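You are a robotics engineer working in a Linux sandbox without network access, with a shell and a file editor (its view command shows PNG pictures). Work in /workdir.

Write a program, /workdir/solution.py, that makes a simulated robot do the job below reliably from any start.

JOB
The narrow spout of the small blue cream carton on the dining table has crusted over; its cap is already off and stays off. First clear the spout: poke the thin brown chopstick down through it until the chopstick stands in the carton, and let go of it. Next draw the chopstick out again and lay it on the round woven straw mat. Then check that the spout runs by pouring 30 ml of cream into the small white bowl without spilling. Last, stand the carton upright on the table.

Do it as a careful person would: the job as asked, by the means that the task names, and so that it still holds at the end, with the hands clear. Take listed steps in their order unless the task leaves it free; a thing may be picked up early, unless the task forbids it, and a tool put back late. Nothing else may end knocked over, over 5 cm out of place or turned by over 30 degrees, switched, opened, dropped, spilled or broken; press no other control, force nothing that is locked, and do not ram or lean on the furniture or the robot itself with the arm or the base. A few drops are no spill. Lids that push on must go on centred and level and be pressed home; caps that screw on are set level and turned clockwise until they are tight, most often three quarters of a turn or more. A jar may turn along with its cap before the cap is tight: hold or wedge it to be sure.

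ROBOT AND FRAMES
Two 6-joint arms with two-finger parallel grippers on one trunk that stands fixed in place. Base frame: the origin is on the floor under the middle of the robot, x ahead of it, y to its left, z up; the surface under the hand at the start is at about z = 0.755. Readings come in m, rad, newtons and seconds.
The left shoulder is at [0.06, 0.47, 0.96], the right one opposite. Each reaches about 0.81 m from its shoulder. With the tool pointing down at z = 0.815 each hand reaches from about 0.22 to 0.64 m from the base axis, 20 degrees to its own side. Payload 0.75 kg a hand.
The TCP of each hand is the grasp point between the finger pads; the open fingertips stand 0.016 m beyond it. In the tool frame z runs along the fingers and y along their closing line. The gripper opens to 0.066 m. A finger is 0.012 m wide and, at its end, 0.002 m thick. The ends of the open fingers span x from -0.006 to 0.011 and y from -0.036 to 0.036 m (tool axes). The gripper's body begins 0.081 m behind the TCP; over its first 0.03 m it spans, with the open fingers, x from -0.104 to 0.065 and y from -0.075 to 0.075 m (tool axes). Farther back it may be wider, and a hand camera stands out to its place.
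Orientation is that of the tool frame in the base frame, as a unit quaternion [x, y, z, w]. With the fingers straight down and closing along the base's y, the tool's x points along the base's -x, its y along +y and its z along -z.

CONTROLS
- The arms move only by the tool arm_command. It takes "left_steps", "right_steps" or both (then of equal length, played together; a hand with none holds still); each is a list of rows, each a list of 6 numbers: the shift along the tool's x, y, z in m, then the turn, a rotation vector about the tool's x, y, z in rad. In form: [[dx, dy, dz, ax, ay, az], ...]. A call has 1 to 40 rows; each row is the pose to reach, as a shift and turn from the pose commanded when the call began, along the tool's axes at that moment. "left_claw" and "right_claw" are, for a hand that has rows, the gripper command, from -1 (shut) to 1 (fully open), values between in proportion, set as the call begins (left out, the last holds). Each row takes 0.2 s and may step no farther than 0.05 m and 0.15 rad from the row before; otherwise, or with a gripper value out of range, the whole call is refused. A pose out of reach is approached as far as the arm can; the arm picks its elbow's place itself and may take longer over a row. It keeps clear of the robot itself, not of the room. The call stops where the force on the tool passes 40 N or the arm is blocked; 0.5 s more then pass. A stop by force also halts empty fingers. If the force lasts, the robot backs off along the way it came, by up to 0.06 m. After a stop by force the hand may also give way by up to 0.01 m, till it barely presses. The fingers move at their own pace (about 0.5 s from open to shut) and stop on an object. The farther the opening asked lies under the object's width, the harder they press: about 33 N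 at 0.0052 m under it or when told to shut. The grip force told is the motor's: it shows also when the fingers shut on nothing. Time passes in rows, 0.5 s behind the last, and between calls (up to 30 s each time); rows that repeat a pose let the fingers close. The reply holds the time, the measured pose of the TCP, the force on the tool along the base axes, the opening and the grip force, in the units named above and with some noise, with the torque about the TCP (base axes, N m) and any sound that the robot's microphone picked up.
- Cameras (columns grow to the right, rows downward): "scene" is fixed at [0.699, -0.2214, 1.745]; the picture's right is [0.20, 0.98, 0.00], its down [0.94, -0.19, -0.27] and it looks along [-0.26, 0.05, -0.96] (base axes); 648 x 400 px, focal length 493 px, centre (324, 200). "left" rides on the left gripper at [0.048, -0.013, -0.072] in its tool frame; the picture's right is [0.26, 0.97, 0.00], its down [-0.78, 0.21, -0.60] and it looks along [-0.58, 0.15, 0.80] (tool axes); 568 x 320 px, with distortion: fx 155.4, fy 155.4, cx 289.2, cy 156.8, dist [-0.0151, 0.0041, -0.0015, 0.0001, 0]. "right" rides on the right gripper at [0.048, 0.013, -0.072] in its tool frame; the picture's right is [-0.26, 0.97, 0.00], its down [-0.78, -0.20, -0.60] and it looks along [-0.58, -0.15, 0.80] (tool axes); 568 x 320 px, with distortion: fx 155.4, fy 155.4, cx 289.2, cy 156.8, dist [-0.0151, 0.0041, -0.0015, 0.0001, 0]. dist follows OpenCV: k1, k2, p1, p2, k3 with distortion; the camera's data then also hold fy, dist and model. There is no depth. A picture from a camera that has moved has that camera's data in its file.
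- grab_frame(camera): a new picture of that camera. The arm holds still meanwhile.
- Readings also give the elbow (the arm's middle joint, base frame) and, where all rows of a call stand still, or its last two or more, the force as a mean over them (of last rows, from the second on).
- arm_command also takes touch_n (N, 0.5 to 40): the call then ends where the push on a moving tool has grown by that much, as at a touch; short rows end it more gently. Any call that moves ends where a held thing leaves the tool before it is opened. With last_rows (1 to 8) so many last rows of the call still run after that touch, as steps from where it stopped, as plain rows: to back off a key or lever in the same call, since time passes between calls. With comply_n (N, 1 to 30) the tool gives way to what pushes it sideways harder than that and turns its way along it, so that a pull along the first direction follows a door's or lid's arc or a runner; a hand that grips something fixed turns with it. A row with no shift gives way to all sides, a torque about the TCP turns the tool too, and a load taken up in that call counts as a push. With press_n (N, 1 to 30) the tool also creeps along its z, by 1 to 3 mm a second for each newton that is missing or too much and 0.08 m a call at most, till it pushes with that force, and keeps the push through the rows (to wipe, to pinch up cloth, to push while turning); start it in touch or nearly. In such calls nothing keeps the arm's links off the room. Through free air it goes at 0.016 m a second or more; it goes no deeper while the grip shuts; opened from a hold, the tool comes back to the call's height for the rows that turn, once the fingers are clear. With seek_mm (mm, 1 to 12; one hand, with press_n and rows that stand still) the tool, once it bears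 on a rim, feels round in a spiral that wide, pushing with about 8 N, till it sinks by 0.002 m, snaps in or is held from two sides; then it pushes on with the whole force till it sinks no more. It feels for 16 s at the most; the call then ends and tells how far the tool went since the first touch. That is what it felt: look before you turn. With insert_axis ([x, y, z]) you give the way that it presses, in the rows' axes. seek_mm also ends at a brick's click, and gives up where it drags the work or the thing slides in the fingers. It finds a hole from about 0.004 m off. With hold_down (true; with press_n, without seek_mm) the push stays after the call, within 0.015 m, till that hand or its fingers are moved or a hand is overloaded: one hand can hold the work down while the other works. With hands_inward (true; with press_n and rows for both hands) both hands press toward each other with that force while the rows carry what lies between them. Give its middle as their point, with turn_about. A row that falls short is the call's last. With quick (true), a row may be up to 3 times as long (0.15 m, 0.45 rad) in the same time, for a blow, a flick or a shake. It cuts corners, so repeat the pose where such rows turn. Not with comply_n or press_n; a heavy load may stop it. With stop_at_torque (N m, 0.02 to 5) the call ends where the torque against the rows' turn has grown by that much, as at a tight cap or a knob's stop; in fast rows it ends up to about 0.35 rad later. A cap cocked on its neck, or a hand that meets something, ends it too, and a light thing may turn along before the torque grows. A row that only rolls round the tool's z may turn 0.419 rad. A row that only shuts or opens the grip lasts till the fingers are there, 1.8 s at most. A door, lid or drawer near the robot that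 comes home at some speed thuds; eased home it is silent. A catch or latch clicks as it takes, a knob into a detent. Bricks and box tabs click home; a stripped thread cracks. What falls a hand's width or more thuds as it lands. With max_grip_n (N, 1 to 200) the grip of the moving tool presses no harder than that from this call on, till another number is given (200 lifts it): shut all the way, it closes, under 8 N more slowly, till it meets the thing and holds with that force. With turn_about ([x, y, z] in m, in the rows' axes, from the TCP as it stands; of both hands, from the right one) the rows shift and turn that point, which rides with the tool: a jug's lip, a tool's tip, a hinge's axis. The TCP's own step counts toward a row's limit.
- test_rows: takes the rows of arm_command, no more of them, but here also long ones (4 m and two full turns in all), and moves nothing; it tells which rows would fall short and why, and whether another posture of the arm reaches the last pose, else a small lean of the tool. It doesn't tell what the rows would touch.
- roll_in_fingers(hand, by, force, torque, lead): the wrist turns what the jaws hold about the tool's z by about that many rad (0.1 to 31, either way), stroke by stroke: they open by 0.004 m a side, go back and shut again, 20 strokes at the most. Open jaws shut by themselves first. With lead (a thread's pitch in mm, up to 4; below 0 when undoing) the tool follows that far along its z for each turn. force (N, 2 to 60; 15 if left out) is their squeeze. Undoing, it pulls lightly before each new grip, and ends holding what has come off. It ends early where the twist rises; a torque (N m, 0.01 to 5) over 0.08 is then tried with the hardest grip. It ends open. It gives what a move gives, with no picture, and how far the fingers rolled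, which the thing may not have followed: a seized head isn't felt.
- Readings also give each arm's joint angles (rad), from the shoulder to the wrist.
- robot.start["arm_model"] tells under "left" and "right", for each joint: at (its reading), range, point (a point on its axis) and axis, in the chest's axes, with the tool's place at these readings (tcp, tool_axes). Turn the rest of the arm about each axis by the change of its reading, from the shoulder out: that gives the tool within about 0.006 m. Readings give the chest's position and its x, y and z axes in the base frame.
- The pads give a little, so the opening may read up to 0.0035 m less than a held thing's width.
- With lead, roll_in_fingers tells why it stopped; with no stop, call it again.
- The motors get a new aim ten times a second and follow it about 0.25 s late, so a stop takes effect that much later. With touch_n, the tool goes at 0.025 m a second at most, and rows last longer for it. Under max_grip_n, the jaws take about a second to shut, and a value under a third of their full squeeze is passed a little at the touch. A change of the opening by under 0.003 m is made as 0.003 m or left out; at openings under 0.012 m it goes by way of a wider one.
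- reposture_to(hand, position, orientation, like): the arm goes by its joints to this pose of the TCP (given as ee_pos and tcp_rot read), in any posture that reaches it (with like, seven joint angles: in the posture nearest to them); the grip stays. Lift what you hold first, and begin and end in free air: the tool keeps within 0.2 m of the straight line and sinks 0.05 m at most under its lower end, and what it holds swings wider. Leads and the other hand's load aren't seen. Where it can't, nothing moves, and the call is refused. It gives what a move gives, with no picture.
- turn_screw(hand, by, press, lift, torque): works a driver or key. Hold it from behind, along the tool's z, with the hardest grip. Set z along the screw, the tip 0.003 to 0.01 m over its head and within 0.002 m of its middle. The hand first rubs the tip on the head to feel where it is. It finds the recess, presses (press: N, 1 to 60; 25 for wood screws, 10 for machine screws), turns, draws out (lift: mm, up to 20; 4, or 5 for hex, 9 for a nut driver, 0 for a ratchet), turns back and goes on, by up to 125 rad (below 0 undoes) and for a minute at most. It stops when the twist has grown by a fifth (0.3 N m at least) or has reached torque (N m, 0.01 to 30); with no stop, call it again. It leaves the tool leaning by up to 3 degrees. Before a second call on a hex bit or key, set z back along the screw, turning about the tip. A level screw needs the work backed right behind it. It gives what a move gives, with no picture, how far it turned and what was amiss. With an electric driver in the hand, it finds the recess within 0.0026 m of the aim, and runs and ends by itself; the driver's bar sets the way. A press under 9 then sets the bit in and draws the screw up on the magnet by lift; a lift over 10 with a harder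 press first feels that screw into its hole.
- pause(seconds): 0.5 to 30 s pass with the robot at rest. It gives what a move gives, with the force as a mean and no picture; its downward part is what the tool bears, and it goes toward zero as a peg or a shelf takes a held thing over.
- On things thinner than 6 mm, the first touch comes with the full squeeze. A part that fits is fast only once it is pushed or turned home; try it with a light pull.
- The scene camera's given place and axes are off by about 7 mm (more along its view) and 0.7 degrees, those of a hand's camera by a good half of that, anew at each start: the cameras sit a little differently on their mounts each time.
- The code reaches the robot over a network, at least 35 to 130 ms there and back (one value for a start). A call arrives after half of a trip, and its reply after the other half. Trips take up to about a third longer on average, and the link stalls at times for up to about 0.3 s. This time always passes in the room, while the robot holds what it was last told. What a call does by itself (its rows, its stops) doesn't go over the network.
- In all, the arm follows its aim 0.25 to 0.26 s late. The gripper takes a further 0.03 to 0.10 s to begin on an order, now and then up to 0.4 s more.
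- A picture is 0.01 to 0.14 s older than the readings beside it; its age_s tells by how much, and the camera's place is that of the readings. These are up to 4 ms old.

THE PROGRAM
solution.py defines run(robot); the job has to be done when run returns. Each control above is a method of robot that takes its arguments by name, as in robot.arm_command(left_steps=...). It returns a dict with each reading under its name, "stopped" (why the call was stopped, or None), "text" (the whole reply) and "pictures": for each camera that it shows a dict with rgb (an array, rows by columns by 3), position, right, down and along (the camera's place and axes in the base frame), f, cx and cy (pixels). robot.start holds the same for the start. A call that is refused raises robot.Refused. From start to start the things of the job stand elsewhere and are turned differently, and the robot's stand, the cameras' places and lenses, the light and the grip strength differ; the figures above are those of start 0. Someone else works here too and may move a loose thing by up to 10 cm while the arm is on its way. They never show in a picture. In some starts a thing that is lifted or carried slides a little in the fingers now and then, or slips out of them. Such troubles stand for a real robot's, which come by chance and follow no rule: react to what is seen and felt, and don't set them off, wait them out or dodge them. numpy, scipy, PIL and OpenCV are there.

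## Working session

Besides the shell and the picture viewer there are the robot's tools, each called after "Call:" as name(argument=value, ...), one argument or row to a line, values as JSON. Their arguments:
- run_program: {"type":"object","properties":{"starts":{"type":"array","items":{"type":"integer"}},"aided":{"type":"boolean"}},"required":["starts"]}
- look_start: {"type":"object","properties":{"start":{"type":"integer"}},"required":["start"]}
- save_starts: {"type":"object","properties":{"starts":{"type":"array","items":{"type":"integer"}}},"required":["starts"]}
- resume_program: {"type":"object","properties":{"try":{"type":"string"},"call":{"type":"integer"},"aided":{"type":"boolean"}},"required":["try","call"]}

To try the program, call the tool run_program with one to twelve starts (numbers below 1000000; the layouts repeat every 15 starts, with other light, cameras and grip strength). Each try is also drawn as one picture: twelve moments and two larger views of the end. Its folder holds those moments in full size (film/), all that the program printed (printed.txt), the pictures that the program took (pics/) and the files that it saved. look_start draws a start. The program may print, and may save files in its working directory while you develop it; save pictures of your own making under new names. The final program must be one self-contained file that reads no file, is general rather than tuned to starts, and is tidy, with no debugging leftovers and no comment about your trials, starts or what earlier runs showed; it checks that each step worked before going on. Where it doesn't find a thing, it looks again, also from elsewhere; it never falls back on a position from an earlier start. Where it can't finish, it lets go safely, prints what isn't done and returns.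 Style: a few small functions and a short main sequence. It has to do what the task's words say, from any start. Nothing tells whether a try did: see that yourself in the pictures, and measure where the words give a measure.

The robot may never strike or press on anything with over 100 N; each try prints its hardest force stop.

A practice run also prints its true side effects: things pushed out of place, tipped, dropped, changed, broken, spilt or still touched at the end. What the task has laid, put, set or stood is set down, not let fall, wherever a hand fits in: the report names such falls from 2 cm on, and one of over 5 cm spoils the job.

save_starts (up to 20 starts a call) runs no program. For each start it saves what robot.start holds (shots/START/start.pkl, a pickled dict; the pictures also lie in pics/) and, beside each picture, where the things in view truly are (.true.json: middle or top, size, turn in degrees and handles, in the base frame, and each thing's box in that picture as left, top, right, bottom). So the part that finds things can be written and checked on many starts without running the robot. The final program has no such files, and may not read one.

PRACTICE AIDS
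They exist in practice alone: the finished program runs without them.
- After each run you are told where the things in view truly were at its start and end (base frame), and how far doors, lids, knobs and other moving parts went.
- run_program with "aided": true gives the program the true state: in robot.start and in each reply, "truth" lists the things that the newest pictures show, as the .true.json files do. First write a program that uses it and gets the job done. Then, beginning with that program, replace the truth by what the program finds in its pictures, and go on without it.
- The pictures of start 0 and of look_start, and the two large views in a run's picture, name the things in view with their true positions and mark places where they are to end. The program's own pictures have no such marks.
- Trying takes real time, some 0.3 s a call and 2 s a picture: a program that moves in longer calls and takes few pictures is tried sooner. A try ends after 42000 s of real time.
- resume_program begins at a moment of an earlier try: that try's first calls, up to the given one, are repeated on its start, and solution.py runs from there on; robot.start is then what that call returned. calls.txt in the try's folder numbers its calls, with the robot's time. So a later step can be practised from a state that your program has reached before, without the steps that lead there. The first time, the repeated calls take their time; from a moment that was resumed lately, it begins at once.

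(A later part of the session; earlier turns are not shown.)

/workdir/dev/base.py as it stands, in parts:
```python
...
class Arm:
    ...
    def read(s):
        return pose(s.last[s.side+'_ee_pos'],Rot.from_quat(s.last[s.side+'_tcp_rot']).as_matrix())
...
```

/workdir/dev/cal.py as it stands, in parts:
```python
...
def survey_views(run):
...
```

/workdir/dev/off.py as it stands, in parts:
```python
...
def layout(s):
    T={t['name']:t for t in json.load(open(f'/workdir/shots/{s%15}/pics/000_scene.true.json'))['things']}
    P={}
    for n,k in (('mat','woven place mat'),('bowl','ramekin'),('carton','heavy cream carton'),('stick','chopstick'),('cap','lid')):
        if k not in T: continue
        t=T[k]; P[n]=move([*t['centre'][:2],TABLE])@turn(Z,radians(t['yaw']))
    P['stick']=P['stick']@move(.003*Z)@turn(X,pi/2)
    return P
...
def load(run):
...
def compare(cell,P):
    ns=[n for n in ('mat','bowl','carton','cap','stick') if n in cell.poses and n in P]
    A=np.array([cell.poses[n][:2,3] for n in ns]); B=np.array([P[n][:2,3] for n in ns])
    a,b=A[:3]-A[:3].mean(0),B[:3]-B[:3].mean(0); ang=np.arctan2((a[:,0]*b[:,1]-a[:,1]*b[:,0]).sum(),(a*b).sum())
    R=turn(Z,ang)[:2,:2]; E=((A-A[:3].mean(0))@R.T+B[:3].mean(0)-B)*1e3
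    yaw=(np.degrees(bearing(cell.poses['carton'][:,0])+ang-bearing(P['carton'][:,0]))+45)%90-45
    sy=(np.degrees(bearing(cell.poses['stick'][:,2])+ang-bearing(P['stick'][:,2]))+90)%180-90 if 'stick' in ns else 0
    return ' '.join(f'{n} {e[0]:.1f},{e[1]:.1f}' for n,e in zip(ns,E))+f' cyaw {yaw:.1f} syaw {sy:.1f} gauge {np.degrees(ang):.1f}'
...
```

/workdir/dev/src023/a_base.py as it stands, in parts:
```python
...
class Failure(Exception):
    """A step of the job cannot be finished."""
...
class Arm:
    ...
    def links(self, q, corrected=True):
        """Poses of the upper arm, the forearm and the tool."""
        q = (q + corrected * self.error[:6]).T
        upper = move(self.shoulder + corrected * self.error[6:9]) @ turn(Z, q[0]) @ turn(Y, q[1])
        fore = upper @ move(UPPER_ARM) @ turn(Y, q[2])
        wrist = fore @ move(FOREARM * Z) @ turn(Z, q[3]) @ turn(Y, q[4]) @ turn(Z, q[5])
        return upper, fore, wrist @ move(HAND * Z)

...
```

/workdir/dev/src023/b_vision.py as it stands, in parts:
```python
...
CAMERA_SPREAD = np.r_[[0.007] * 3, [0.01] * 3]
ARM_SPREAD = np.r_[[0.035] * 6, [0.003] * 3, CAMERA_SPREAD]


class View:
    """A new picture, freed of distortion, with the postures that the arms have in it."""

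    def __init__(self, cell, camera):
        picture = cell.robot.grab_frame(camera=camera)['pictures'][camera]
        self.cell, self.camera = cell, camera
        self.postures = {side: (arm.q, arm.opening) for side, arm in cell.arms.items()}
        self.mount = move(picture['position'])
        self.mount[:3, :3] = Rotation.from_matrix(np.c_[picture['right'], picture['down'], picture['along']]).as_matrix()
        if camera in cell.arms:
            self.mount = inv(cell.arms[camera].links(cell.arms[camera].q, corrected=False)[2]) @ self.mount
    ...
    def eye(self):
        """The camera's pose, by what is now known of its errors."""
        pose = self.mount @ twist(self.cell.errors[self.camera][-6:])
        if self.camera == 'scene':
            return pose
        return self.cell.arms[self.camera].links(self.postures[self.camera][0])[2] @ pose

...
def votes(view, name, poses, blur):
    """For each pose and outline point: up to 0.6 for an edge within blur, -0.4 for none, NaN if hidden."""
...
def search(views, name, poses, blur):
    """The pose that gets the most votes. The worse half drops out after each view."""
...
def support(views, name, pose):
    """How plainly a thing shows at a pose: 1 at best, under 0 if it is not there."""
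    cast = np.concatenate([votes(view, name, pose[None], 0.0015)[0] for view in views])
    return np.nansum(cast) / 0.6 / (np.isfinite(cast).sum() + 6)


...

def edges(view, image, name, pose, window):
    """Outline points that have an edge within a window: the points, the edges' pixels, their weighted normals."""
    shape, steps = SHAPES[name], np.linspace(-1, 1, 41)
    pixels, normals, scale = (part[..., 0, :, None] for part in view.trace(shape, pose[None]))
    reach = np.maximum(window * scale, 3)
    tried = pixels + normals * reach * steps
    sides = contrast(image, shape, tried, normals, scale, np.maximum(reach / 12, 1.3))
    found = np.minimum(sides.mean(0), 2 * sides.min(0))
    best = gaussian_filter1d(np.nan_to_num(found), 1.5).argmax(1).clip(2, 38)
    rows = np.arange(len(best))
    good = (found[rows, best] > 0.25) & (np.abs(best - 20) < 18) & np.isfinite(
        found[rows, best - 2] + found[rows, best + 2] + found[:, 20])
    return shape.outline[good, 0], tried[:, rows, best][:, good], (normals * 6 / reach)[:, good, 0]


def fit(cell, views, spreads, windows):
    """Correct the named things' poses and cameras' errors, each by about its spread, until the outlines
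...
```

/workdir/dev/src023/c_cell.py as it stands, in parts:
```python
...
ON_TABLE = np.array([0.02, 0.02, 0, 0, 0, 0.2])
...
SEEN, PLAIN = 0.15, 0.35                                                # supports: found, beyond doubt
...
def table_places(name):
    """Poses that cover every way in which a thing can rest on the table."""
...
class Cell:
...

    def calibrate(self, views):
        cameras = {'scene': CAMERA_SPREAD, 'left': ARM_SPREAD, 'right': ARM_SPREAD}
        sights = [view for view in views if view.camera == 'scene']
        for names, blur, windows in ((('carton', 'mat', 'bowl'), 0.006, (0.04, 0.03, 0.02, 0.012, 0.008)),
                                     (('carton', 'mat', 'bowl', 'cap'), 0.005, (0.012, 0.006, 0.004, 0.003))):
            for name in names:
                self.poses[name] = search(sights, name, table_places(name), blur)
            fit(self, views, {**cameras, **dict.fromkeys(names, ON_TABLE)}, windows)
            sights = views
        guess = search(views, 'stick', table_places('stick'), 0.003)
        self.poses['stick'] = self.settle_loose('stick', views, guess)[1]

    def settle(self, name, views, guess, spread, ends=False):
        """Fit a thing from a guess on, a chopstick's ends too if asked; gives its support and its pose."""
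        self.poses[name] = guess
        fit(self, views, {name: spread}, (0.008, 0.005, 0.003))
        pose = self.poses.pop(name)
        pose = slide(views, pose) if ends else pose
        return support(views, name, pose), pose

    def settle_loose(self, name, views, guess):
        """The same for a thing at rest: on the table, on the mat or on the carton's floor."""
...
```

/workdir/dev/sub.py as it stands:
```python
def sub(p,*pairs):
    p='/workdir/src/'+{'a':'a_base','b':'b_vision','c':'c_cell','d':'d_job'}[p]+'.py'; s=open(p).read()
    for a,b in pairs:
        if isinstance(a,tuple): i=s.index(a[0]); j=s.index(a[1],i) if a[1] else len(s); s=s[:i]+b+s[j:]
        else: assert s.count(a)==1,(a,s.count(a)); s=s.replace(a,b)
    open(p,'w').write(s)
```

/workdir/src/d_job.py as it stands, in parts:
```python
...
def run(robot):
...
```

```bash
cd /workdir/dev && export OMP_NUM_THREADS=1 OPENBLAS_NUM_THREADS=1 && cat > cal2.py <<'E'
from cal import *
def one(run):
    cell,V=survey_views(run); cell.calibrate(V)
    return run[-11:],{k:e.copy() for k,e in cell.errors.items()},dict(cell.poses)
if __name__=='__main__':
    runs=sorted(glob.glob('/workdir/runs/023*'))+[f'/workdir/runs/021_start{s}' for s in (33,34,36,37,39,40)]+sorted(glob.glob('/workdir/runs/015*'))
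    with Pool(2) as p: R=p.map(one,runs)
    pickle.dump(R,open('cal_ref.pkl','wb'))
    np.set_printoptions(precision=1,linewidth=220)
    for n,e,P in R: print(n,np.degrees(e['left'][:6]),np.degrees(e['right'][:6]),e['scene'][:3]*1e3,np.degrees(e['scene'][3:]))
E
python cal2.py
```

```text
023_start32 [ 0.4  0.  -0.2 -2.9 -1.4 -0.5] [ 0.1  0.3 -0.  -2.5  2.4  1.9] [ -3.8  -3.  -16.6] [-0.3  0.5  0.6]
023_start35 [ 0.4  0.1  0.4 -1.   0.1  1.6] [-0.1 -0.1  0.5  0.1  0.9  0.6] [ -2.8  -1.3 -11.2] [-0.7  1.   0.2]
023_start41 [-4.2 -1.5  0.4  3.7  0.1 -0.8] [-0.7  0.2  0.1 -0.1 -0.2 -4.6] [-1.5  6.8  9.8] [-0.9  1.1  0.4]
023_start42 [ 0.8 -0.2 -0.1 -3.3 -1.2  0.7] [ 0.8  0.6 -0.3 -3.5  0.4  3.1] [ -0.6 -10.1  -1.5] [-0.3  0.2  0.5]
023_start43 [-0.5  0.  -0.7  1.  -1.2  0.6] [-0.4  0.   0.3  0.2  0.1 -1.7] [ -3.7 -11.2  -1.5] [0.1 0.8 0.2]
023_start44 [-1.3  0.1 -0.9  3.  -0.   0.2] [-0.6  0.1  0.1  0.9 -1.2  1.9] [ 3.6 -3.6  7.5] [-0.1 -0.2 -0.2]
023_start45 [-0.7  0.6 -0.1  2.9  1.  -2.2] [ 0.2  0.2 -0.4  0.4 -0.1  3.1] [-2.3 -5.2 -3.6] [-0.6  0.5 -1.1]
023_start46 [ 0.2  0.1 -0.3 -0.6 -1.9  5.4] [-0.  -0.4  0.   0.  -1.2  1.3] [ -4.2   3.4 -12.9] [-0.2 -0.5  0.5]
023_start47 [ 0.4  0.  -0.2 -2.9 -1.3 -0.4] [ 0.1  0.3  0.  -2.5  2.4  1.7] [-2.9 -3.3  6.3] [0.3 0.7 0.5]
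023_start48 [ 0.4  0.2 -0.2  0.2  2.2  4.3] [ 0.9  0.2 -0.1 -1.1 -1.7  0.2] [ 8.  -0.2 -4.8] [ 0.2 -0.3 -0.3]
023_start49 [-0.2  0.1 -0.3  0.5 -0.5  0.4] [-0.1  0.1  0.3 -0.4 -1.5 -2.3] [ 4.4 -3.3 -0.8] [-0.  -0.1  0. ]
023_start53 [ 0.2  0.5  0.  -0.1  1.2 -1.2] [-1.  -0.4  0.   3.9 -0.1 -0.1] [  2.3   4.1 -18.1] [-0.  -0.2 -0.8]
021_start33 [ 0.3  0.1 -0.1  0.2  2.2  4.2] [ 0.8  0.3 -0.1 -1.  -1.7  0.1] [ 2.   1.5 16.7] [ 0.2 -0.3 -0.8]
021_start34 [-0.2 -0.  -0.1  0.5 -0.5  0.7] [ 0.   0.   0.4 -0.4 -1.5 -2.6] [  4.8  -4.9 -10.7] [-0.7 -0.2  0.1]
021_start36 [ 1.1 -0.3  0.3 -2.5 -0.8 -1.9] [ 1.2 -0.2 -0.4 -2.4 -1.4  0.7] [-5.4  0.3  0.6] [ 0.2 -0.4 -0.7]
021_start37 [-0.3 -0.   0.2  0.9 -1.1 -1. ] [-0.1  0.1 -0.3 -0.1 -0.3 -0.1] [ -7.4   1.1 -10.2] [-0.   0.5 -0.5]
021_start39 [-0.1 -0.  -0.3  1.6  0.  -6.2] [-0.3 -0.3 -0.2  2.  -2.2  1. ] [-1.2 -0.9 -9.7] [-0.5 -0.7 -0. ]
021_start40 [ 1.   0.2  0.  -2.5  2.5  0.8] [ 0.6 -0.  -0.2 -0.4  0.5 -0.2] [ 4.5 -7.7  0.4] [-0.1 -0.1 -0.2]
015_start17 [ 0.3  0.1 -0.2 -2.9 -1.3 -0.8] [-0.1  0.4 -0.  -2.6  2.4  1.6] [ 4.8  2.9 -2. ] [ 0.2  0.5 -0. ]
015_start20 [ 0.1 -0.   0.5 -1.   0.1  1.4] [-0.2 -0.1  0.5  0.1  1.   0.5] [-9.  -5.3  0.7] [-0.7  0.1 -0.2]
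015_start21 [ 0.9 -0.2  0.3 -2.6 -0.8 -1.4] [ 1.2 -0.3 -0.4 -2.4 -1.4  0.3] [-0.4 12.9  1.5] [ 0.6 -0.1 -0.5]
015_start22 [-0.3 -0.2  0.3  0.9 -1.1 -0.9] [ 0.2  0.2 -0.3 -0.1 -0.3  0.2] [ 2.6 -3.6  9.4] [-0.4  0.2  0.1]
015_start23 [ 0.2  0.3  0.1 -0.1  1.2 -1.6] [-0.7 -0.4  0.   3.9 -0.1  0.2] [ 8.2 -2.9 -8.3] [0.3 0.1 0.2]
015_start24 [-0.3  0.2 -0.6  1.6  0.1 -5.9] [ 0.  -0.3 -0.1  2.  -2.1  0.8] [-4.9 -7.1  2.5] [-0.7  0.7 -0.2]
015_start25 [ 1.1  0.4 -0.4 -2.5  2.5  1.1] [ 0.7  0.4 -0.5 -0.5  0.6 -0.4] [ 2.1 -0.2 -1.2] [-0.1  0.7 -0.1]
015_start26 [-0.9  0.2 -0.3  3.9  0.9 -0.2] [ 0.3  0.2  0.1 -0.1 -0.2 -4.8] [  0.2  -0.6 -20.4] [-0.8  0.3 -0.1]
015_start27 [ 0.7 -0.1 -0.2 -3.3 -1.2  0.5] [ 0.7  0.7 -0.4 -3.5  0.4  3. ] [ 9.1 -2.6 -3.8] [-0.  -1.6  0.2]
015_start28 [-0.8 -0.1 -0.6  1.  -1.2  0.4] [-0.6  0.2  0.1  0.2  0.1 -1.8] [ 2.8  1.1 -4.9] [-1.1 -0.1  0.6]
015_start29 [-1.2 -0.2 -0.7  2.9 -0.1  0.3] [-0.4  0.1  0.1  0.8 -1.2  1.5] [  8.6  -2.1 -17.2] [-0.4 -0.4  0.5]
015_start31 [-0.1  0.1 -0.3 -0.6 -1.9  5.6] [-0.2 -0.5  0.   0.1 -1.2  1.2] [ -7.1 -10.2 -16. ] [-0.7  0.2  0.1]
```

```bash
cd /workdir/dev && export OMP_NUM_THREADS=1 OPENBLAS_NUM_THREADS=1 && cp -r ../src src023b 2>/dev/null; python - <<'E'
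exec(open('sub.py').read())
sub('b',("ARM_SPREAD = np.r_[[0.035] * 6, [0.003] * 3, CAMERA_SPREAD]","ARM_SPREAD = np.r_[0.016, 0.008, 0.008, 0.04, 0.03, 0.05, [0.003] * 3, CAMERA_SPREAD]"))
E
cat > cal3.py <<'E'
from cal import *
REF={n:e for n,e,P in pickle.load(open('cal_ref.pkl','rb'))}
REF['023_start41']['left']=REF['015_start26']['left']
def one(a):
    run,seed=a; rng=np.random.default_rng(seed)
    cell,V=survey_views(run); new={}
    for side in ('left','right'):
        new[side]=np.radians([.75,.35,.35,2.3,1.5,2.8])*rng.normal(0,1.4,6) if seed else REF[run[-11:]][side][:6]
        d=REF[run[-11:]][side][:6]-new[side]
        for v in V: v.postures[side]=(v.postures[side][0]+d,v.postures[side][1])
    t=time.process_time()
    try: cell.calibrate(V); ok=''
    except Failure as e: ok='FAIL %s'%e
    t=time.process_time()-t; out='%s %d %.0fs %s'%(run[-11:],seed,t,ok); bad=bool(ok)
    for cam in ('scene','left','right'):
        W=[v for v in V if v.camera==cam]; S=[support(W,n,cell.poses[n]) for n in ('mat','carton','bowl','stick') if n in cell.poses]
        out+=' %s %s'%(cam[0],'/'.join('%.0f'%(100*s) for s in S)); bad|=S[0]<.4
    for side in new:
        e=np.degrees(cell.errors[side][:6]-new[side]); bad|=np.abs(e).max()>1.2; out+=' %s dev %.1f'%(side[0],np.abs(e).max())
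        if np.abs(e).max()>1.2: out+=' true %s'%np.degrees(new[side]).round(1)
    if 'stick' in cell.poses: out+=' | '+compare(cell,layout(int(run.split('start')[1])))
    return ('BAD ' if bad else 'ok  ')+out
if __name__=='__main__':
    runs=sorted(glob.glob('/workdir/runs/023*'))+[f'/workdir/runs/021_start{s}' for s in (33,34,36,37,39,40)]
    jobs=[(r,k*100+i if k else 0) for k in map(int,sys.argv[1:]) for i,r in enumerate(runs)]
    with Pool(2) as p:
        for o in p.imap(one,jobs): print(o,flush=True)
E
python cal3.py 0 1 2 3 > cal3.txt; head -18 cal3.txt; grep -c ok cal3.txt; grep BAD cal3.txt
```

```text
ok  023_start32 0 11s  s 94/88/65/83 l 91/75/74/50 r 98/71/66/71 l dev 0.0 r dev 0.1 | mat 0.1,1.2 bowl 0.3,-0.9 carton -0.4,-0.3 cap 0.8,-2.6 stick -1.2,-0.4 cyaw -0.2 syaw -0.2 gauge 0.6
ok  023_start35 0 11s  s 95/76/93/92 l 91/47/75/88 r 97/59/90/52 l dev 0.1 r dev 0.0 | mat -0.1,0.2 bowl -0.2,-0.4 carton 0.3,0.2 cap 0.8,-3.0 stick -1.3,-0.7 cyaw -1.7 syaw 0.6 gauge -0.0
BAD 023_start41 0 11s  s 96/85/22/89 l 18/-13/-42/-33 r 98/83/57/59 l dev 1.7 true [-0.9  0.2 -0.3  3.9  0.9 -0.2] r dev 0.2 | mat -0.2,0.8 bowl 0.1,-0.7 carton 0.1,-0.1 cap 1.0,-2.1 stick -0.3,-0.0 cyaw -0.6 syaw 0.4 gauge 1.0
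ok  023_start42 0 11s  s 95/50/92/92 l 94/69/53/67 r 98/72/62/77 l dev 0.1 r dev 0.1 | mat -0.1,1.1 bowl -0.3,-0.3 carton 0.4,-0.8 cap 1.0,-1.6 stick -0.8,0.4 cyaw 0.3 syaw -0.3 gauge 0.2
ok  023_start43 0 11s  s 64/69/93/87 l 90/42/37/78 r 98/74/46/71 l dev 0.0 r dev 0.1 | mat -0.1,0.7 bowl 0.6,-0.8 carton -0.5,0.1 cap 1.3,-1.4 stick 0.0,0.3 cyaw -0.8 syaw 0.4 gauge 0.3
ok  023_start44 0 10s  s 96/96/94/92 l 81/37/41/62 r 98/71/64/78 l dev 0.1 r dev 0.1 | mat -0.1,0.6 bowl 0.2,-0.8 carton -0.1,0.2 cap 0.1,-2.0 stick -2.0,-0.9 cyaw -1.7 syaw 0.2 gauge 0.1
ok  023_start45 0 11s  s 87/45/92/70 l 79/30/69/75 r 96/76/23/51 l dev 0.1 r dev 0.1 | mat -0.5,0.7 bowl 0.0,-0.8 carton 0.4,0.2 cap 1.0,-2.0 stick -1.9,-1.5 cyaw -0.4 syaw 0.7 gauge -0.4
ok  023_start46 0 10s  s 93/54/94/64 l 84/41/61/45 r 98/72/82/45 l dev 0.2 r dev 0.1 | mat -0.0,0.3 bowl 0.1,-0.3 carton -0.1,-0.0 cap 0.4,-2.0 stick -0.9,-2.0 cyaw 1.0 syaw -0.6 gauge -0.0
ok  023_start47 0 13s  s 96/83/33/80 l 77/68/73/57 r 98/69/74/52 l dev 0.0 r dev 0.1 | mat 0.2,0.9 bowl 0.3,-0.5 carton -0.4,-0.4 cap 0.9,-2.5 stick -1.2,-1.7 cyaw -0.4 syaw -0.2 gauge 0.5
ok  023_start48 0 10s  s 82/74/91/35 l 96/81/74/67 r 98/78/82/54 l dev 0.2 r dev 0.1 | mat 0.0,0.3 bowl 0.3,-0.4 carton -0.3,0.1 cap 1.0,-2.4 stick -0.3,-0.1 cyaw -0.3 syaw -0.4 gauge -0.5
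ok  023_start49 0 10s  s 94/74/93/88 l 90/24/95/90 r 98/56/96/73 l dev 0.0 r dev 0.1 | mat 0.1,0.7 bowl -0.2,-0.5 carton 0.2,-0.2 cap 0.4,-1.8 stick 1.2,-0.6 cyaw 2.1 syaw 0.2 gauge 0.1
ok  023_start53 0 10s  s 94/81/90/63 l 94/75/62/22 r 98/80/74/60 l dev 0.1 r dev 0.0 | mat 0.1,0.0 bowl 0.3,-0.1 carton -0.4,0.1 cap 0.6,-2.5 stick -0.5,1.0 cyaw -0.0 syaw -0.7 gauge -0.3
ok  021_start33 0 10s  s 94/85/90/-3 l 91/80/71/47 r 98/74/66/45 l dev 0.2 r dev 0.0 | mat -0.0,0.0 bowl 0.1,-0.1 carton -0.0,0.1 cap 1.0,-2.4 stick -0.9,-1.6 cyaw -0.2 syaw -0.4 gauge -0.6
ok  021_start34 0 10s  s 96/74/94/58 l 90/35/96/91 r 98/57/96/63 l dev 0.0 r dev 0.1 | mat 0.1,0.2 bowl -0.3,-0.4 carton 0.1,0.2 cap 0.4,-1.9 stick 1.9,-0.7 cyaw 0.7 syaw 0.2 gauge -0.0
ok  021_start36 0 10s  s 57/65/93/88 l 89/66/69/51 r 97/69/23/58 l dev 0.1 r dev 0.1 | mat 0.0,0.1 bowl 0.3,-0.1 carton -0.4,-0.0 cap 1.1,-1.3 stick -0.6,-0.3 cyaw 0.6 syaw -0.0 gauge -0.3
ok  021_start37 0 10s  s 94/73/94/92 l 87/80/94/86 r 98/76/95/87 l dev 0.0 r dev 0.0 | mat 0.3,0.2 bowl 0.2,-0.6 carton -0.6,0.3 cap 1.3,-2.6 stick -0.0,-0.4 cyaw 0.8 syaw -0.3 gauge 0.0
ok  021_start39 0 11s  s 88/60/92/58 l 81/46/36/33 r 98/67/30/37 l dev 0.2 r dev 0.0 | mat 0.0,0.2 bowl 0.2,-0.4 carton -0.2,0.2 cap 0.9,-2.7 stick -0.6,-1.1 cyaw 0.8 syaw -0.1 gauge -0.3
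ok  021_start40 0 10s  s 94/79/90/86 l 86/66/94/33 r 98/73/95/66 l dev 0.1 r dev 0.1 | mat 0.1,0.5 bowl 0.1,-0.5 carton -0.3,0.0 cap 0.4,-2.5 stick -0.9,-0.2 cyaw 0.4 syaw -0.6 gauge -0.3
52
BAD 023_start41 0 11s  s 96/85/22/89 l 18/-13/-42/-33 r 98/83/57/59 l dev 1.7 true [-0.9  0.2 -0.3  3.9  0.9 -0.2] r dev 0.2 | mat -0.2,0.8 bowl 0.1,-0.7 carton 0.1,-0.1 cap 1.0,-2.1 stick -0.3,-0.0 cyaw -0.6 syaw 0.4 gauge 1.0
BAD 023_start32 100 10s  s 94/88/25/43 l 91/74/74/-50 r -48/-10/-48/-52 l dev 0.9 r dev 3.6 true [ 0.7  0.3  0.4  3.6  4.7 -2.4] | mat 0.2,0.4 bowl 0.4,-0.2 carton -0.5,-0.2 cap 1.1,-3.0 stick -130.9,-226.5 cyaw -1.9 syaw 13.1 gauge -0.3
BAD 023_start41 102 10s  s 96/76/17/38 l 89/51/-54/-18 r -24/-18/-60/0 l dev 0.7 r dev 7.8 true [-0.   0.6 -1.   6.8  4.  -5.7] | mat 75.1,-162.3 bowl 101.3,106.1 carton -176.4,56.2 cap -415.7,252.7 stick 468.8,418.8 cyaw 21.5 syaw -46.3 gauge -69.7
BAD 023_start46 107 10s  s 93/54/94/0 l -52/-22/-26/-43 r 98/72/82/-10 l dev 4.3 true [ 0.4 -0.9 -0.   5.7 -3.2  2.3] r dev 1.1 | mat 0.1,0.2 bowl 0.2,-0.2 carton -0.3,0.0 cap 0.3,-1.0 stick 349.5,582.6 cyaw 1.0 syaw -5.0 gauge -1.2
BAD 023_start47 108 14s  s 96/83/0/0 l 78/67/73/0 r -24/-25/-57/21 l dev 0.6 r dev 5.5 true [-2.  -0.1  0.3  8.1 -0.7  3.7] | mat 0.3,0.4 bowl 0.0,0.2 carton -0.3,-0.5 cap 1.1,-2.9 stick -162.0,725.8 cyaw -1.0 syaw 17.8 gauge 1.2
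BAD 021_start33 112 11s  s 94/85/90/12 l 91/80/71/-17 r -33/-22/-34/-42 l dev 0.6 r dev 5.0 true [-1.   0.1 -0.2  7.   0.6 -4. ] | mat -0.2,0.3 bowl 0.4,-0.7 carton -0.2,0.4 cap 1.2,-4.2 stick -27.1,243.1 cyaw -1.1 syaw 20.6 gauge -0.1
BAD 021_start34 113 11s  s 96/76/94/-9 l -21/-27/-29/-44 r 25/17/16/-49 l dev 6.8 true [ 1.7  0.3 -0.  -7.2  2.1  9.6] r dev 1.5 true [ 2.6  0.2 -0.3  3.  -4.2 -1.9] | mat -0.1,0.2 bowl -0.8,-0.4 carton 0.9,0.2 cap -1.3,-2.2 stick -119.3,588.1 cyaw 1.5 syaw -70.2 gauge -1.3
BAD 021_start39 116 11s  s 87/62/92/61 l -3/-14/-39/-59 r 98/67/31/40 l dev 6.5 true [-0.7  0.   0.5 -5.4 -0.2  5.2] r dev 0.5 | mat 0.0,0.2 bowl 0.2,-0.3 carton -0.2,0.2 cap 1.0,-1.8 stick -1.0,-0.5 cyaw 0.9 syaw -0.1 gauge 0.2
BAD 021_start40 117 10s  s 94/79/91/86 l -25/-16/-36/-54 r 98/73/95/66 l dev 4.2 true [-0.   0.4 -0.7  5.  -0.5 -2. ] r dev 0.4 | mat 0.2,0.6 bowl 0.2,-0.5 carton -0.3,-0.0 cap 0.4,-1.9 stick -0.8,-0.4 cyaw 0.4 syaw -0.5 gauge -0.8
BAD 023_start41 202 11s  s 96/85/22/89 l -11/-9/-7/-49 r 98/84/57/58 l dev 2.9 true [ 1.9 -0.4 -0.5 -1.3 -2.4  5.9] r dev 0.5 | mat -0.2,0.7 bowl 0.0,-0.6 carton 0.1,-0.0 cap 0.8,-1.9 stick 0.0,1.0 cyaw -0.5 syaw 0.4 gauge 0.3
BAD 023_start42 203 10s  s 94/50/92/92 l -36/-18/-21/-47 r 98/72/64/76 l dev 4.7 true [-0.6 -0.2  0.5  5.3 -2.   8.8] r dev 1.5 true [ 1.  -0.4 -0.4 -0.3 -1.2 -5.9] | mat -0.0,1.4 bowl -0.8,-0.4 carton 0.8,-1.0 cap 1.0,-1.7 stick -0.8,0.2 cyaw 0.4 syaw -0.4 gauge -1.3
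BAD 023_start43 204 11s  s 66/69/93/87 l 3/-10/-54/-4 r 98/75/46/71 l dev 1.8 true [ 1.   0.1  1.1  3.5  0.1 -3.3] r dev 1.2 true [-0.9  0.2 -0.9  0.4 -2.8 -3.4] | mat -0.1,0.7 bowl 0.5,-0.7 carton -0.4,-0.0 cap 0.9,-0.7 stick -0.8,-0.5 cyaw -1.0 syaw 0.4 gauge -0.9
BAD 023_start46 207 10s  s 94/53/94/6 l 84/41/60/0 r -36/-26/-56/-42 l dev 0.6 r dev 9.0 true [-0.8  0.4 -0.3  8.1  3.3  4.6] | mat -0.2,0.7 bowl 0.0,-0.4 carton 0.2,-0.3 cap 0.1,-2.8 stick -86.9,623.9 cyaw 1.8 syaw -3.5 gauge 0.6
BAD 021_start33 212 10s  s 94/85/90/-0 l 91/80/71/47 r -39/-2/-37/-52 l dev 0.3 r dev 6.1 true [ 1.8 -0.1 -0.6  4.5 -2.  -3.7] | mat -0.2,0.2 bowl 0.4,-0.7 carton -0.2,0.5 cap 1.5,-3.9 stick -1.8,-2.7 cyaw -1.4 syaw -0.3 gauge -0.6
BAD 021_start39 216 11s  s 88/60/92/59 l 81/46/37/33 r -3/-22/-30/-54 l dev 0.5 r dev 2.1 true [ 0.6  0.8 -0.1  2.7  4.4  3.5] | mat -0.1,1.2 bowl 0.5,-1.5 carton -0.4,0.4 cap 0.1,-4.5 stick -1.9,-1.0 cyaw 0.3 syaw -0.1 gauge 0.0
BAD 023_start41 302 11s  s 96/76/18/0 l -51/3/33/-50 r -41/-23/-24/-52 l dev 12.4 true [-0.  -0.3 -1.2 -0.6 -0.9  6.8] r dev 9.7 true [ 1.5  0.3  1.2  5.   1.  -8.2] | mat 73.2,-156.1 bowl 104.9,95.2 carton -178.1,60.9 cap -171.7,340.7 stick -508.0,350.8 cyaw 21.2 syaw 47.0 gauge -70.2
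BAD 023_start45 306 10s  s 84/45/91/72 l -50/-13/-13/-53 r 96/76/23/55 l dev 5.8 true [-1.  -0.3 -0.1 -7.1  4.4 -5. ] r dev 1.2 | mat -0.4,0.7 bowl 0.2,-0.9 carton 0.2,0.2 cap 0.7,-1.4 stick -0.4,-0.8 cyaw -0.9 syaw 0.7 gauge 0.8
BAD 023_start48 309 10s  s 81/74/91/-3 l -37/-30/-46/0 r 98/78/82/-32 l dev 5.1 true [-1.6  0.5 -0.3 -5.4 -5.1  0.2] r dev 0.4 | mat 0.1,0.5 bowl 0.1,-0.2 carton -0.2,-0.3 cap 0.6,-1.8 stick 336.3,-242.7 cyaw -0.8 syaw 17.3 gauge -0.9
BAD 021_start37 315 10s  s 94/74/94/92 l 87/81/94/82 r 39/18/-32/9 l dev 0.2 r dev 2.2 true [-1.5 -1.1 -0.1 -5.3 -1.5 -2.8] | mat 0.1,-0.0 bowl 0.2,-0.2 carton -0.3,0.2 cap 1.0,-2.7 stick -0.3,0.4 cyaw 0.7 syaw -1.0 gauge -0.1
BAD 021_start39 316 11s  s 88/61/92/60 l 50/-5/-25/-55 r 98/67/31/41 l dev 1.8 true [-2.7  0.3 -1.  -0.3  2.6  1.4] r dev 0.6 | mat -0.0,0.2 bowl 0.1,-0.3 carton -0.1,0.1 cap 1.1,-1.8 stick -0.9,-1.0 cyaw 1.0 syaw -0.1 gauge 0.4
```

```bash
cd /workdir/dev && export OMP_NUM_THREADS=1 OPENBLAS_NUM_THREADS=1 && python - <<'E'
exec(open('sub.py').read())
sub('b',("def edges(view,",'''def align(arm, views, names):
    """Try joint offsets at random, ever closer round the best, until the things show about where they are."""
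    random = np.random.default_rng(0)
    for share, blur in ((1.5, 0.02), (0.6, 0.014), (0.3, 0.008)):
        tried, total = random.normal(0, share * ARM_SPREAD[:6], (3000, 6)), 0
        for view, name in product(views, names):
            eyes = arm.links(view.postures[arm.side][0] + tried)[2] @ view.mount
            total += np.nansum(votes(view, name, view.eye() @ inv(eyes) @ view.cell.poses[name], blur), 1)
        arm.error[:6] += tried[total.argmax()]


def edges(view,'''))
sub('c',(("    def calibrate(self","    def settle(self"),'''    def calibrate(self, views):
        cameras = {'scene': CAMERA_SPREAD, 'left': ARM_SPREAD, 'right': ARM_SPREAD}
        sights = {camera: [view for view in views if view.camera == camera] for camera in cameras}
        marks, things = ('carton', 'mat'), ('carton', 'mat', 'bowl', 'cap')
        for errors in self.errors.values():
            errors[:] = 0
        for name in marks:
            self.poses[name] = search(sights['scene'], name, table_places(name), 0.006)
        for side, arm in self.arms.items():
            align(arm, sights[side], marks)
        fit(self, views, {**cameras, **dict.fromkeys(marks, ON_TABLE)}, (0.03, 0.02, 0.012, 0.008))
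        for name in things:
            self.poses[name] = search(views, name, table_places(name), 0.005)
        fit(self, views, {**cameras, **dict.fromkeys(things, ON_TABLE)}, (0.012, 0.006, 0.004, 0.003))
        if min(support(own, 'mat', self.poses['mat']) for own in sights.values()) < PLAIN:
            raise Failure('the cameras do not agree on where the mat is')
        guess = search(views, 'stick', table_places('stick'), 0.003)
        self.poses['stick'] = self.settle_loose('stick', views, guess)[1]

'''))
E
python cal3.py 0 1 2 > cal3.txt; head -4 cal3.txt; grep -c ok cal3.txt; grep BAD cal3.txt
```

```text
ok  023_start32 0 13s  s 94/88/65/83 l 91/75/74/50 r 98/71/66/71 l dev 0.0 r dev 0.1 | mat 0.1,1.2 bowl 0.3,-0.9 carton -0.4,-0.3 cap 0.8,-2.6 stick -1.2,-0.5 cyaw -0.3 syaw -0.2 gauge 0.6
ok  023_start35 0 14s  s 95/76/93/92 l 91/47/75/88 r 97/59/90/52 l dev 0.1 r dev 0.0 | mat -0.1,0.2 bowl -0.2,-0.4 carton 0.3,0.2 cap 0.8,-3.0 stick -1.3,-0.6 cyaw -1.7 syaw 0.6 gauge -0.0
ok  023_start41 0 14s  s 96/83/16/88 l 89/51/56/65 r 98/84/57/61 l dev 0.1 r dev 0.9 | mat -0.2,0.6 bowl 0.2,-0.8 carton 0.0,0.2 cap 0.8,-2.7 stick -1.0,-0.1 cyaw -0.5 syaw 0.2 gauge -0.2
ok  023_start42 0 13s  s 95/50/92/92 l 94/69/53/67 r 98/72/62/77 l dev 0.1 r dev 0.1 | mat -0.1,1.1 bowl -0.3,-0.3 carton 0.4,-0.8 cap 1.0,-1.6 stick -0.8,0.5 cyaw 0.4 syaw -0.3 gauge 0.2
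53
BAD 023_start41 102 11s FAIL the cameras do not agree on where the mat is s 96/83/14 l 89/51/55 r 11/19/-11 l dev 0.2 r dev 3.6 true [-0.   0.6 -1.   6.8  4.  -5.7]
```

```bash
cd /workdir
grep -n "def align" -A12 src/b_vision.py; grep -n "def calibrate" -A22 src/c_cell.py; cat dev/cal3.txt | cut -c1-150 | sed -n '19,54p'
```

```text
159:def align(arm, views, names):
160-    """Try joint offsets at random, ever closer round the best, until the things show about where they are."""
161-    random = np.random.default_rng(0)
162-    for share, blur in ((1.5, 0.02), (0.6, 0.014), (0.3, 0.008)):
163-        tried, total = random.normal(0, share * ARM_SPREAD[:6], (3000, 6)), 0
164-        for view, name in product(views, names):
165-            eyes = arm.links(view.postures[arm.side][0] + tried)[2] @ view.mount
166-            total += np.nansum(votes(view, name, view.eye() @ inv(eyes) @ view.cell.poses[name], blur), 1)
167-        arm.error[:6] += tried[total.argmax()]
168-
169-
170-def edges(view, image, name, pose, window):
171-    """Outline points that have an edge within a window: the points, the edges' pixels, their weighted normals."""
87:    def calibrate(self, views):
88-        cameras = {'scene': CAMERA_SPREAD, 'left': ARM_SPREAD, 'right': ARM_SPREAD}
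89-        sights = {camera: [view for view in views if view.camera == camera] for camera in cameras}
90-        marks, things = ('carton', 'mat'), ('carton', 'mat', 'bowl', 'cap')
91-        for errors in self.errors.values():
92-            errors[:] = 0
93-        for name in marks:
94-            self.poses[name] = search(sights['scene'], name, table_places(name), 0.006)
95-        for side, arm in self.arms.items():
96-            align(arm, sights[side], marks)
97-        fit(self, views, {**cameras, **dict.fromkeys(marks, ON_TABLE)}, (0.03, 0.02, 0.012, 0.008))
98-        for name in things:
99-            self.poses[name] = search(views, name, table_places(name), 0.005)
100-        fit(self, views, {**cameras, **dict.fromkeys(things, ON_TABLE)}, (0.012, 0.006, 0.004, 0.003))
101-        if min(support(own, 'mat', self.poses['mat']) for own in sights.values()) < PLAIN:
102-            raise Failure('the cameras do not agree on where the mat is')
103-        guess = search(views, 'stick', table_places('stick'), 0.003)
104-        self.poses['stick'] = self.settle_loose('stick', views, guess)[1]
105-
106-    def settle(self, name, views, guess, spread, ends=False):
107-        """Fit a thing from a guess on, a chopstick's ends too if asked; gives its support and its pose."""
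108-        self.poses[name] = guess
109-        fit(self, views, {name: spread}, (0.008, 0.005, 0.003))
ok  023_start32 100 13s  s 94/88/65/83 l 91/75/74/50 r 98/71/66/71 l dev 0.2 r dev 0.2 | mat 0.1,1.2 bowl 0.3,-0.9 carton -0.4,-0.3 cap 0.8,-2.6 stick
ok  023_start35 101 13s  s 95/76/93/92 l 91/46/75/88 r 97/59/90/52 l dev 0.1 r dev 0.1 | mat -0.1,0.2 bowl -0.2,-0.4 carton 0.3,0.2 cap 0.9,-2.9 stick
BAD 023_start41 102 11s FAIL the cameras do not agree on where the mat is s 96/83/14 l 89/51/55 r 11/19/-11 l dev 0.2 r dev 3.6 true [-0.   0.6 -1.   
ok  023_start42 103 14s  s 95/50/92/92 l 94/69/53/67 r 98/71/62/77 l dev 0.3 r dev 0.4 | mat -0.1,1.1 bowl -0.3,-0.3 carton 0.4,-0.8 cap 1.0,-1.6 stic
ok  023_start43 104 13s  s 65/69/93/87 l 90/43/37/78 r 98/74/46/71 l dev 0.2 r dev 0.2 | mat -0.1,0.6 bowl 0.6,-0.8 carton -0.5,0.1 cap 1.2,-1.5 stick
ok  023_start44 105 13s  s 96/96/94/92 l 81/37/41/62 r 98/71/64/78 l dev 0.1 r dev 0.5 | mat -0.1,0.6 bowl 0.2,-0.8 carton -0.1,0.2 cap 0.0,-2.0 stick
ok  023_start45 106 13s  s 87/45/92/72 l 79/30/69/76 r 96/76/22/51 l dev 0.1 r dev 0.3 | mat -0.5,0.7 bowl 0.0,-0.9 carton 0.4,0.2 cap 0.9,-2.0 stick 
ok  023_start46 107 13s  s 93/54/94/64 l 84/41/61/45 r 98/72/82/46 l dev 0.4 r dev 0.1 | mat -0.0,0.3 bowl 0.1,-0.3 carton -0.1,-0.0 cap 0.4,-2.1 stic
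ok  023_start47 108 15s  s 96/83/33/80 l 77/68/73/57 r 98/69/74/53 l dev 0.2 r dev 0.1 | mat 0.2,0.9 bowl 0.3,-0.5 carton -0.4,-0.4 cap 0.9,-2.5 stick
ok  023_start48 109 13s  s 82/74/91/34 l 96/81/74/67 r 98/78/82/54 l dev 0.3 r dev 0.1 | mat 0.0,0.3 bowl 0.3,-0.4 carton -0.3,0.1 cap 1.0,-2.4 stick 
ok  023_start49 110 13s  s 94/74/93/88 l 90/24/95/91 r 98/56/96/73 l dev 0.0 r dev 0.2 | mat 0.1,0.7 bowl -0.2,-0.5 carton 0.2,-0.2 cap 0.4,-1.8 stick
ok  023_start53 111 12s  s 94/81/90/63 l 94/75/62/21 r 98/80/73/60 l dev 0.5 r dev 0.1 | mat 0.1,-0.0 bowl 0.3,-0.1 carton -0.4,0.1 cap 0.6,-2.4 stick
ok  021_start33 112 13s  s 94/85/90/-4 l 91/80/71/47 r 98/74/66/44 l dev 0.1 r dev 0.2 | mat -0.0,0.0 bowl 0.1,-0.1 carton -0.0,0.1 cap 1.0,-2.4 stick
ok  021_start34 113 12s  s 96/75/94/58 l 90/35/96/90 r 98/57/96/63 l dev 0.3 r dev 0.2 | mat 0.1,0.2 bowl -0.3,-0.4 carton 0.1,0.2 cap 0.3,-1.8 stick 
ok  021_start36 114 13s  s 57/65/93/88 l 89/66/70/51 r 97/68/23/60 l dev 0.2 r dev 0.1 | mat 0.1,0.0 bowl 0.3,-0.0 carton -0.4,-0.0 cap 1.1,-1.3 stick
ok  021_start37 115 12s  s 94/73/94/92 l 87/80/94/86 r 98/76/95/87 l dev 0.1 r dev 0.1 | mat 0.3,0.3 bowl 0.2,-0.6 carton -0.6,0.3 cap 1.3,-2.6 stick 
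ok  021_start39 116 13s  s 88/60/92/59 l 81/46/36/33 r 98/67/30/37 l dev 0.7 r dev 0.1 | mat 0.0,0.2 bowl 0.2,-0.4 carton -0.2,0.2 cap 0.9,-2.7 stick 
ok  021_start40 117 13s  s 94/79/90/86 l 86/67/94/33 r 98/73/95/65 l dev 0.1 r dev 0.2 | mat 0.1,0.5 bowl 0.1,-0.5 carton -0.3,0.0 cap 0.2,-2.6 stick 
ok  023_start32 200 13s  s 94/88/67/83 l 91/75/74/50 r 98/71/66/71 l dev 0.1 r dev 0.5 | mat 0.1,1.2 bowl 0.3,-0.9 carton -0.4,-0.3 cap 0.8,-2.6 stick
ok  023_start35 201 13s  s 95/76/93/92 l 91/47/75/88 r 97/59/90/52 l dev 0.1 r dev 0.1 | mat -0.1,0.2 bowl -0.2,-0.4 carton 0.3,0.2 cap 0.8,-3.0 stick
ok  023_start41 202 13s  s 96/83/16/88 l 89/51/55/65 r 98/84/57/61 l dev 0.2 r dev 0.7 | mat -0.2,0.6 bowl 0.1,-0.7 carton 0.0,0.2 cap 0.8,-2.7 stick 
ok  023_start42 203 13s  s 95/50/92/92 l 94/69/53/67 r 98/71/62/77 l dev 0.3 r dev 0.5 | mat -0.1,1.1 bowl -0.3,-0.3 carton 0.4,-0.8 cap 1.0,-1.6 stic
ok  023_start43 204 13s  s 64/69/93/87 l 90/42/37/78 r 98/74/46/70 l dev 0.2 r dev 0.0 | mat -0.1,0.6 bowl 0.6,-0.7 carton -0.5,0.1 cap 1.3,-1.4 stick
ok  023_start44 205 13s  s 96/96/94/92 l 81/37/41/62 r 98/71/64/78 l dev 0.0 r dev 0.0 | mat -0.1,0.7 bowl 0.2,-0.8 carton -0.1,0.2 cap 0.1,-1.9 stick
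ok  023_start45 206 13s  s 87/45/92/70 l 79/30/68/76 r 96/76/22/51 l dev 0.1 r dev 0.4 | mat -0.5,0.7 bowl 0.0,-0.8 carton 0.4,0.2 cap 1.0,-2.1 stick 
ok  023_start46 207 12s  s 93/54/94/64 l 84/41/61/45 r 98/72/82/46 l dev 0.3 r dev 0.1 | mat -0.0,0.3 bowl 0.1,-0.3 carton -0.1,-0.0 cap 0.5,-2.0 stic
ok  023_start47 208 15s  s 96/83/33/80 l 77/68/73/57 r 98/69/74/52 l dev 0.1 r dev 0.1 | mat 0.2,0.9 bowl 0.3,-0.5 carton -0.4,-0.4 cap 0.9,-2.5 stick
ok  023_start48 209 12s  s 82/74/91/34 l 96/81/74/67 r 98/78/82/53 l dev 0.7 r dev 0.2 | mat 0.0,0.3 bowl 0.3,-0.4 carton -0.3,0.1 cap 1.0,-2.4 stick 
ok  023_start49 210 13s  s 94/74/93/88 l 90/24/95/91 r 98/56/96/73 l dev 0.1 r dev 0.3 | mat 0.1,0.7 bowl -0.2,-0.5 carton 0.2,-0.2 cap 0.4,-1.8 stick
ok  023_start53 211 12s  s 94/81/90/63 l 94/75/62/22 r 98/80/73/60 l dev 0.2 r dev 0.0 | mat 0.1,0.0 bowl 0.3,-0.1 carton -0.4,0.1 cap 0.6,-2.4 stick 
ok  021_start33 212 13s  s 94/85/90/-3 l 91/80/71/46 r 98/74/65/45 l dev 0.4 r dev 0.1 | mat 0.0,0.0 bowl 0.1,-0.1 carton -0.1,0.0 cap 1.0,-2.3 stick 
ok  021_start34 213 12s  s 96/74/94/58 l 90/35/96/91 r 98/57/96/63 l dev 0.3 r dev 0.1 | mat 0.1,0.2 bowl -0.3,-0.4 carton 0.1,0.2 cap 0.3,-1.8 stick 
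ok  021_start36 214 13s  s 57/65/93/89 l 89/66/69/52 r 97/69/23/61 l dev 0.2 r dev 0.2 | mat 0.0,0.1 bowl 0.3,-0.1 carton -0.4,-0.0 cap 1.1,-1.3 stick
ok  021_start37 215 13s  s 94/73/94/92 l 87/80/94/86 r 98/76/95/87 l dev 0.2 r dev 0.0 | mat 0.4,0.3 bowl 0.2,-0.6 carton -0.6,0.3 cap 1.4,-2.7 stick 
ok  021_start39 216 13s  s 88/60/92/58 l 81/46/37/32 r 98/67/30/37 l dev 0.3 r dev 0.1 | mat 0.0,0.2 bowl 0.2,-0.4 carton -0.2,0.2 cap 0.9,-2.7 stick 
ok  021_start40 217 13s  s 94/79/90/87 l 86/66/94/33 r 98/73/95/66 l dev 0.1 r dev 0.3 | mat 0.1,0.5 bowl 0.1,-0.5 carton -0.3,0.0 cap 0.3,-2.6 stick 
```

```bash
cd /workdir/dev && export OMP_NUM_THREADS=1 OPENBLAS_NUM_THREADS=1 && python - <<'E'
exec(open('sub.py').read())
sub('b',("    random = np.random.default_rng(0)\n","    arm.error[:] = 0\n"),("random.normal(0, share","RANDOM.normal(0, share"),
 ("\n\nclass View:","RANDOM = np.random.default_rng(0)\n\n\nclass View:"))
sub('c',(("    def calibrate(self","    def settle(self"),'''    def calibrate(self, views):
        def agrees(camera):
            return support(sights[camera], 'mat', self.poses['mat']) > PLAIN

        cameras = {'scene': CAMERA_SPREAD, 'left': ARM_SPREAD, 'right': ARM_SPREAD}
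        sights = {camera: [view for view in views if view.camera == camera] for camera in cameras}
        marks, things = ('carton', 'mat'), ('carton', 'mat', 'bowl', 'cap')
        for name in marks:
            self.poses[name] = search(sights['scene'], name, table_places(name), 0.006)
        for _ in range(4):
            for side in [side for side in self.arms if not agrees(side)]:
                align(self.arms[side], sights[side], marks)
            fit(self, views, {**cameras, **dict.fromkeys(marks, ON_TABLE)}, (0.03, 0.02, 0.012, 0.008))
            if all(map(agrees, cameras)):
                break
        else:
            raise Failure('the cameras do not agree on where the mat is')
        for name in things:
            self.poses[name] = search(views, name, table_places(name), 0.005)
        fit(self, views, {**cameras, **dict.fromkeys(things, ON_TABLE)}, (0.012, 0.006, 0.004, 0.003))
        guess = search(views, 'stick', table_places('stick'), 0.003)
        self.poses['stick'] = self.settle_loose('stick', views, guess)[1]

'''))
E
(python cal3.py 1 3 4 > cal3.txt; grep -c ok cal3.txt; grep BAD cal3.txt)
```

```text
Still running in the background as job /tmp/bash_jobs.1000/f4c24cf390c7 (pid 7795).
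```

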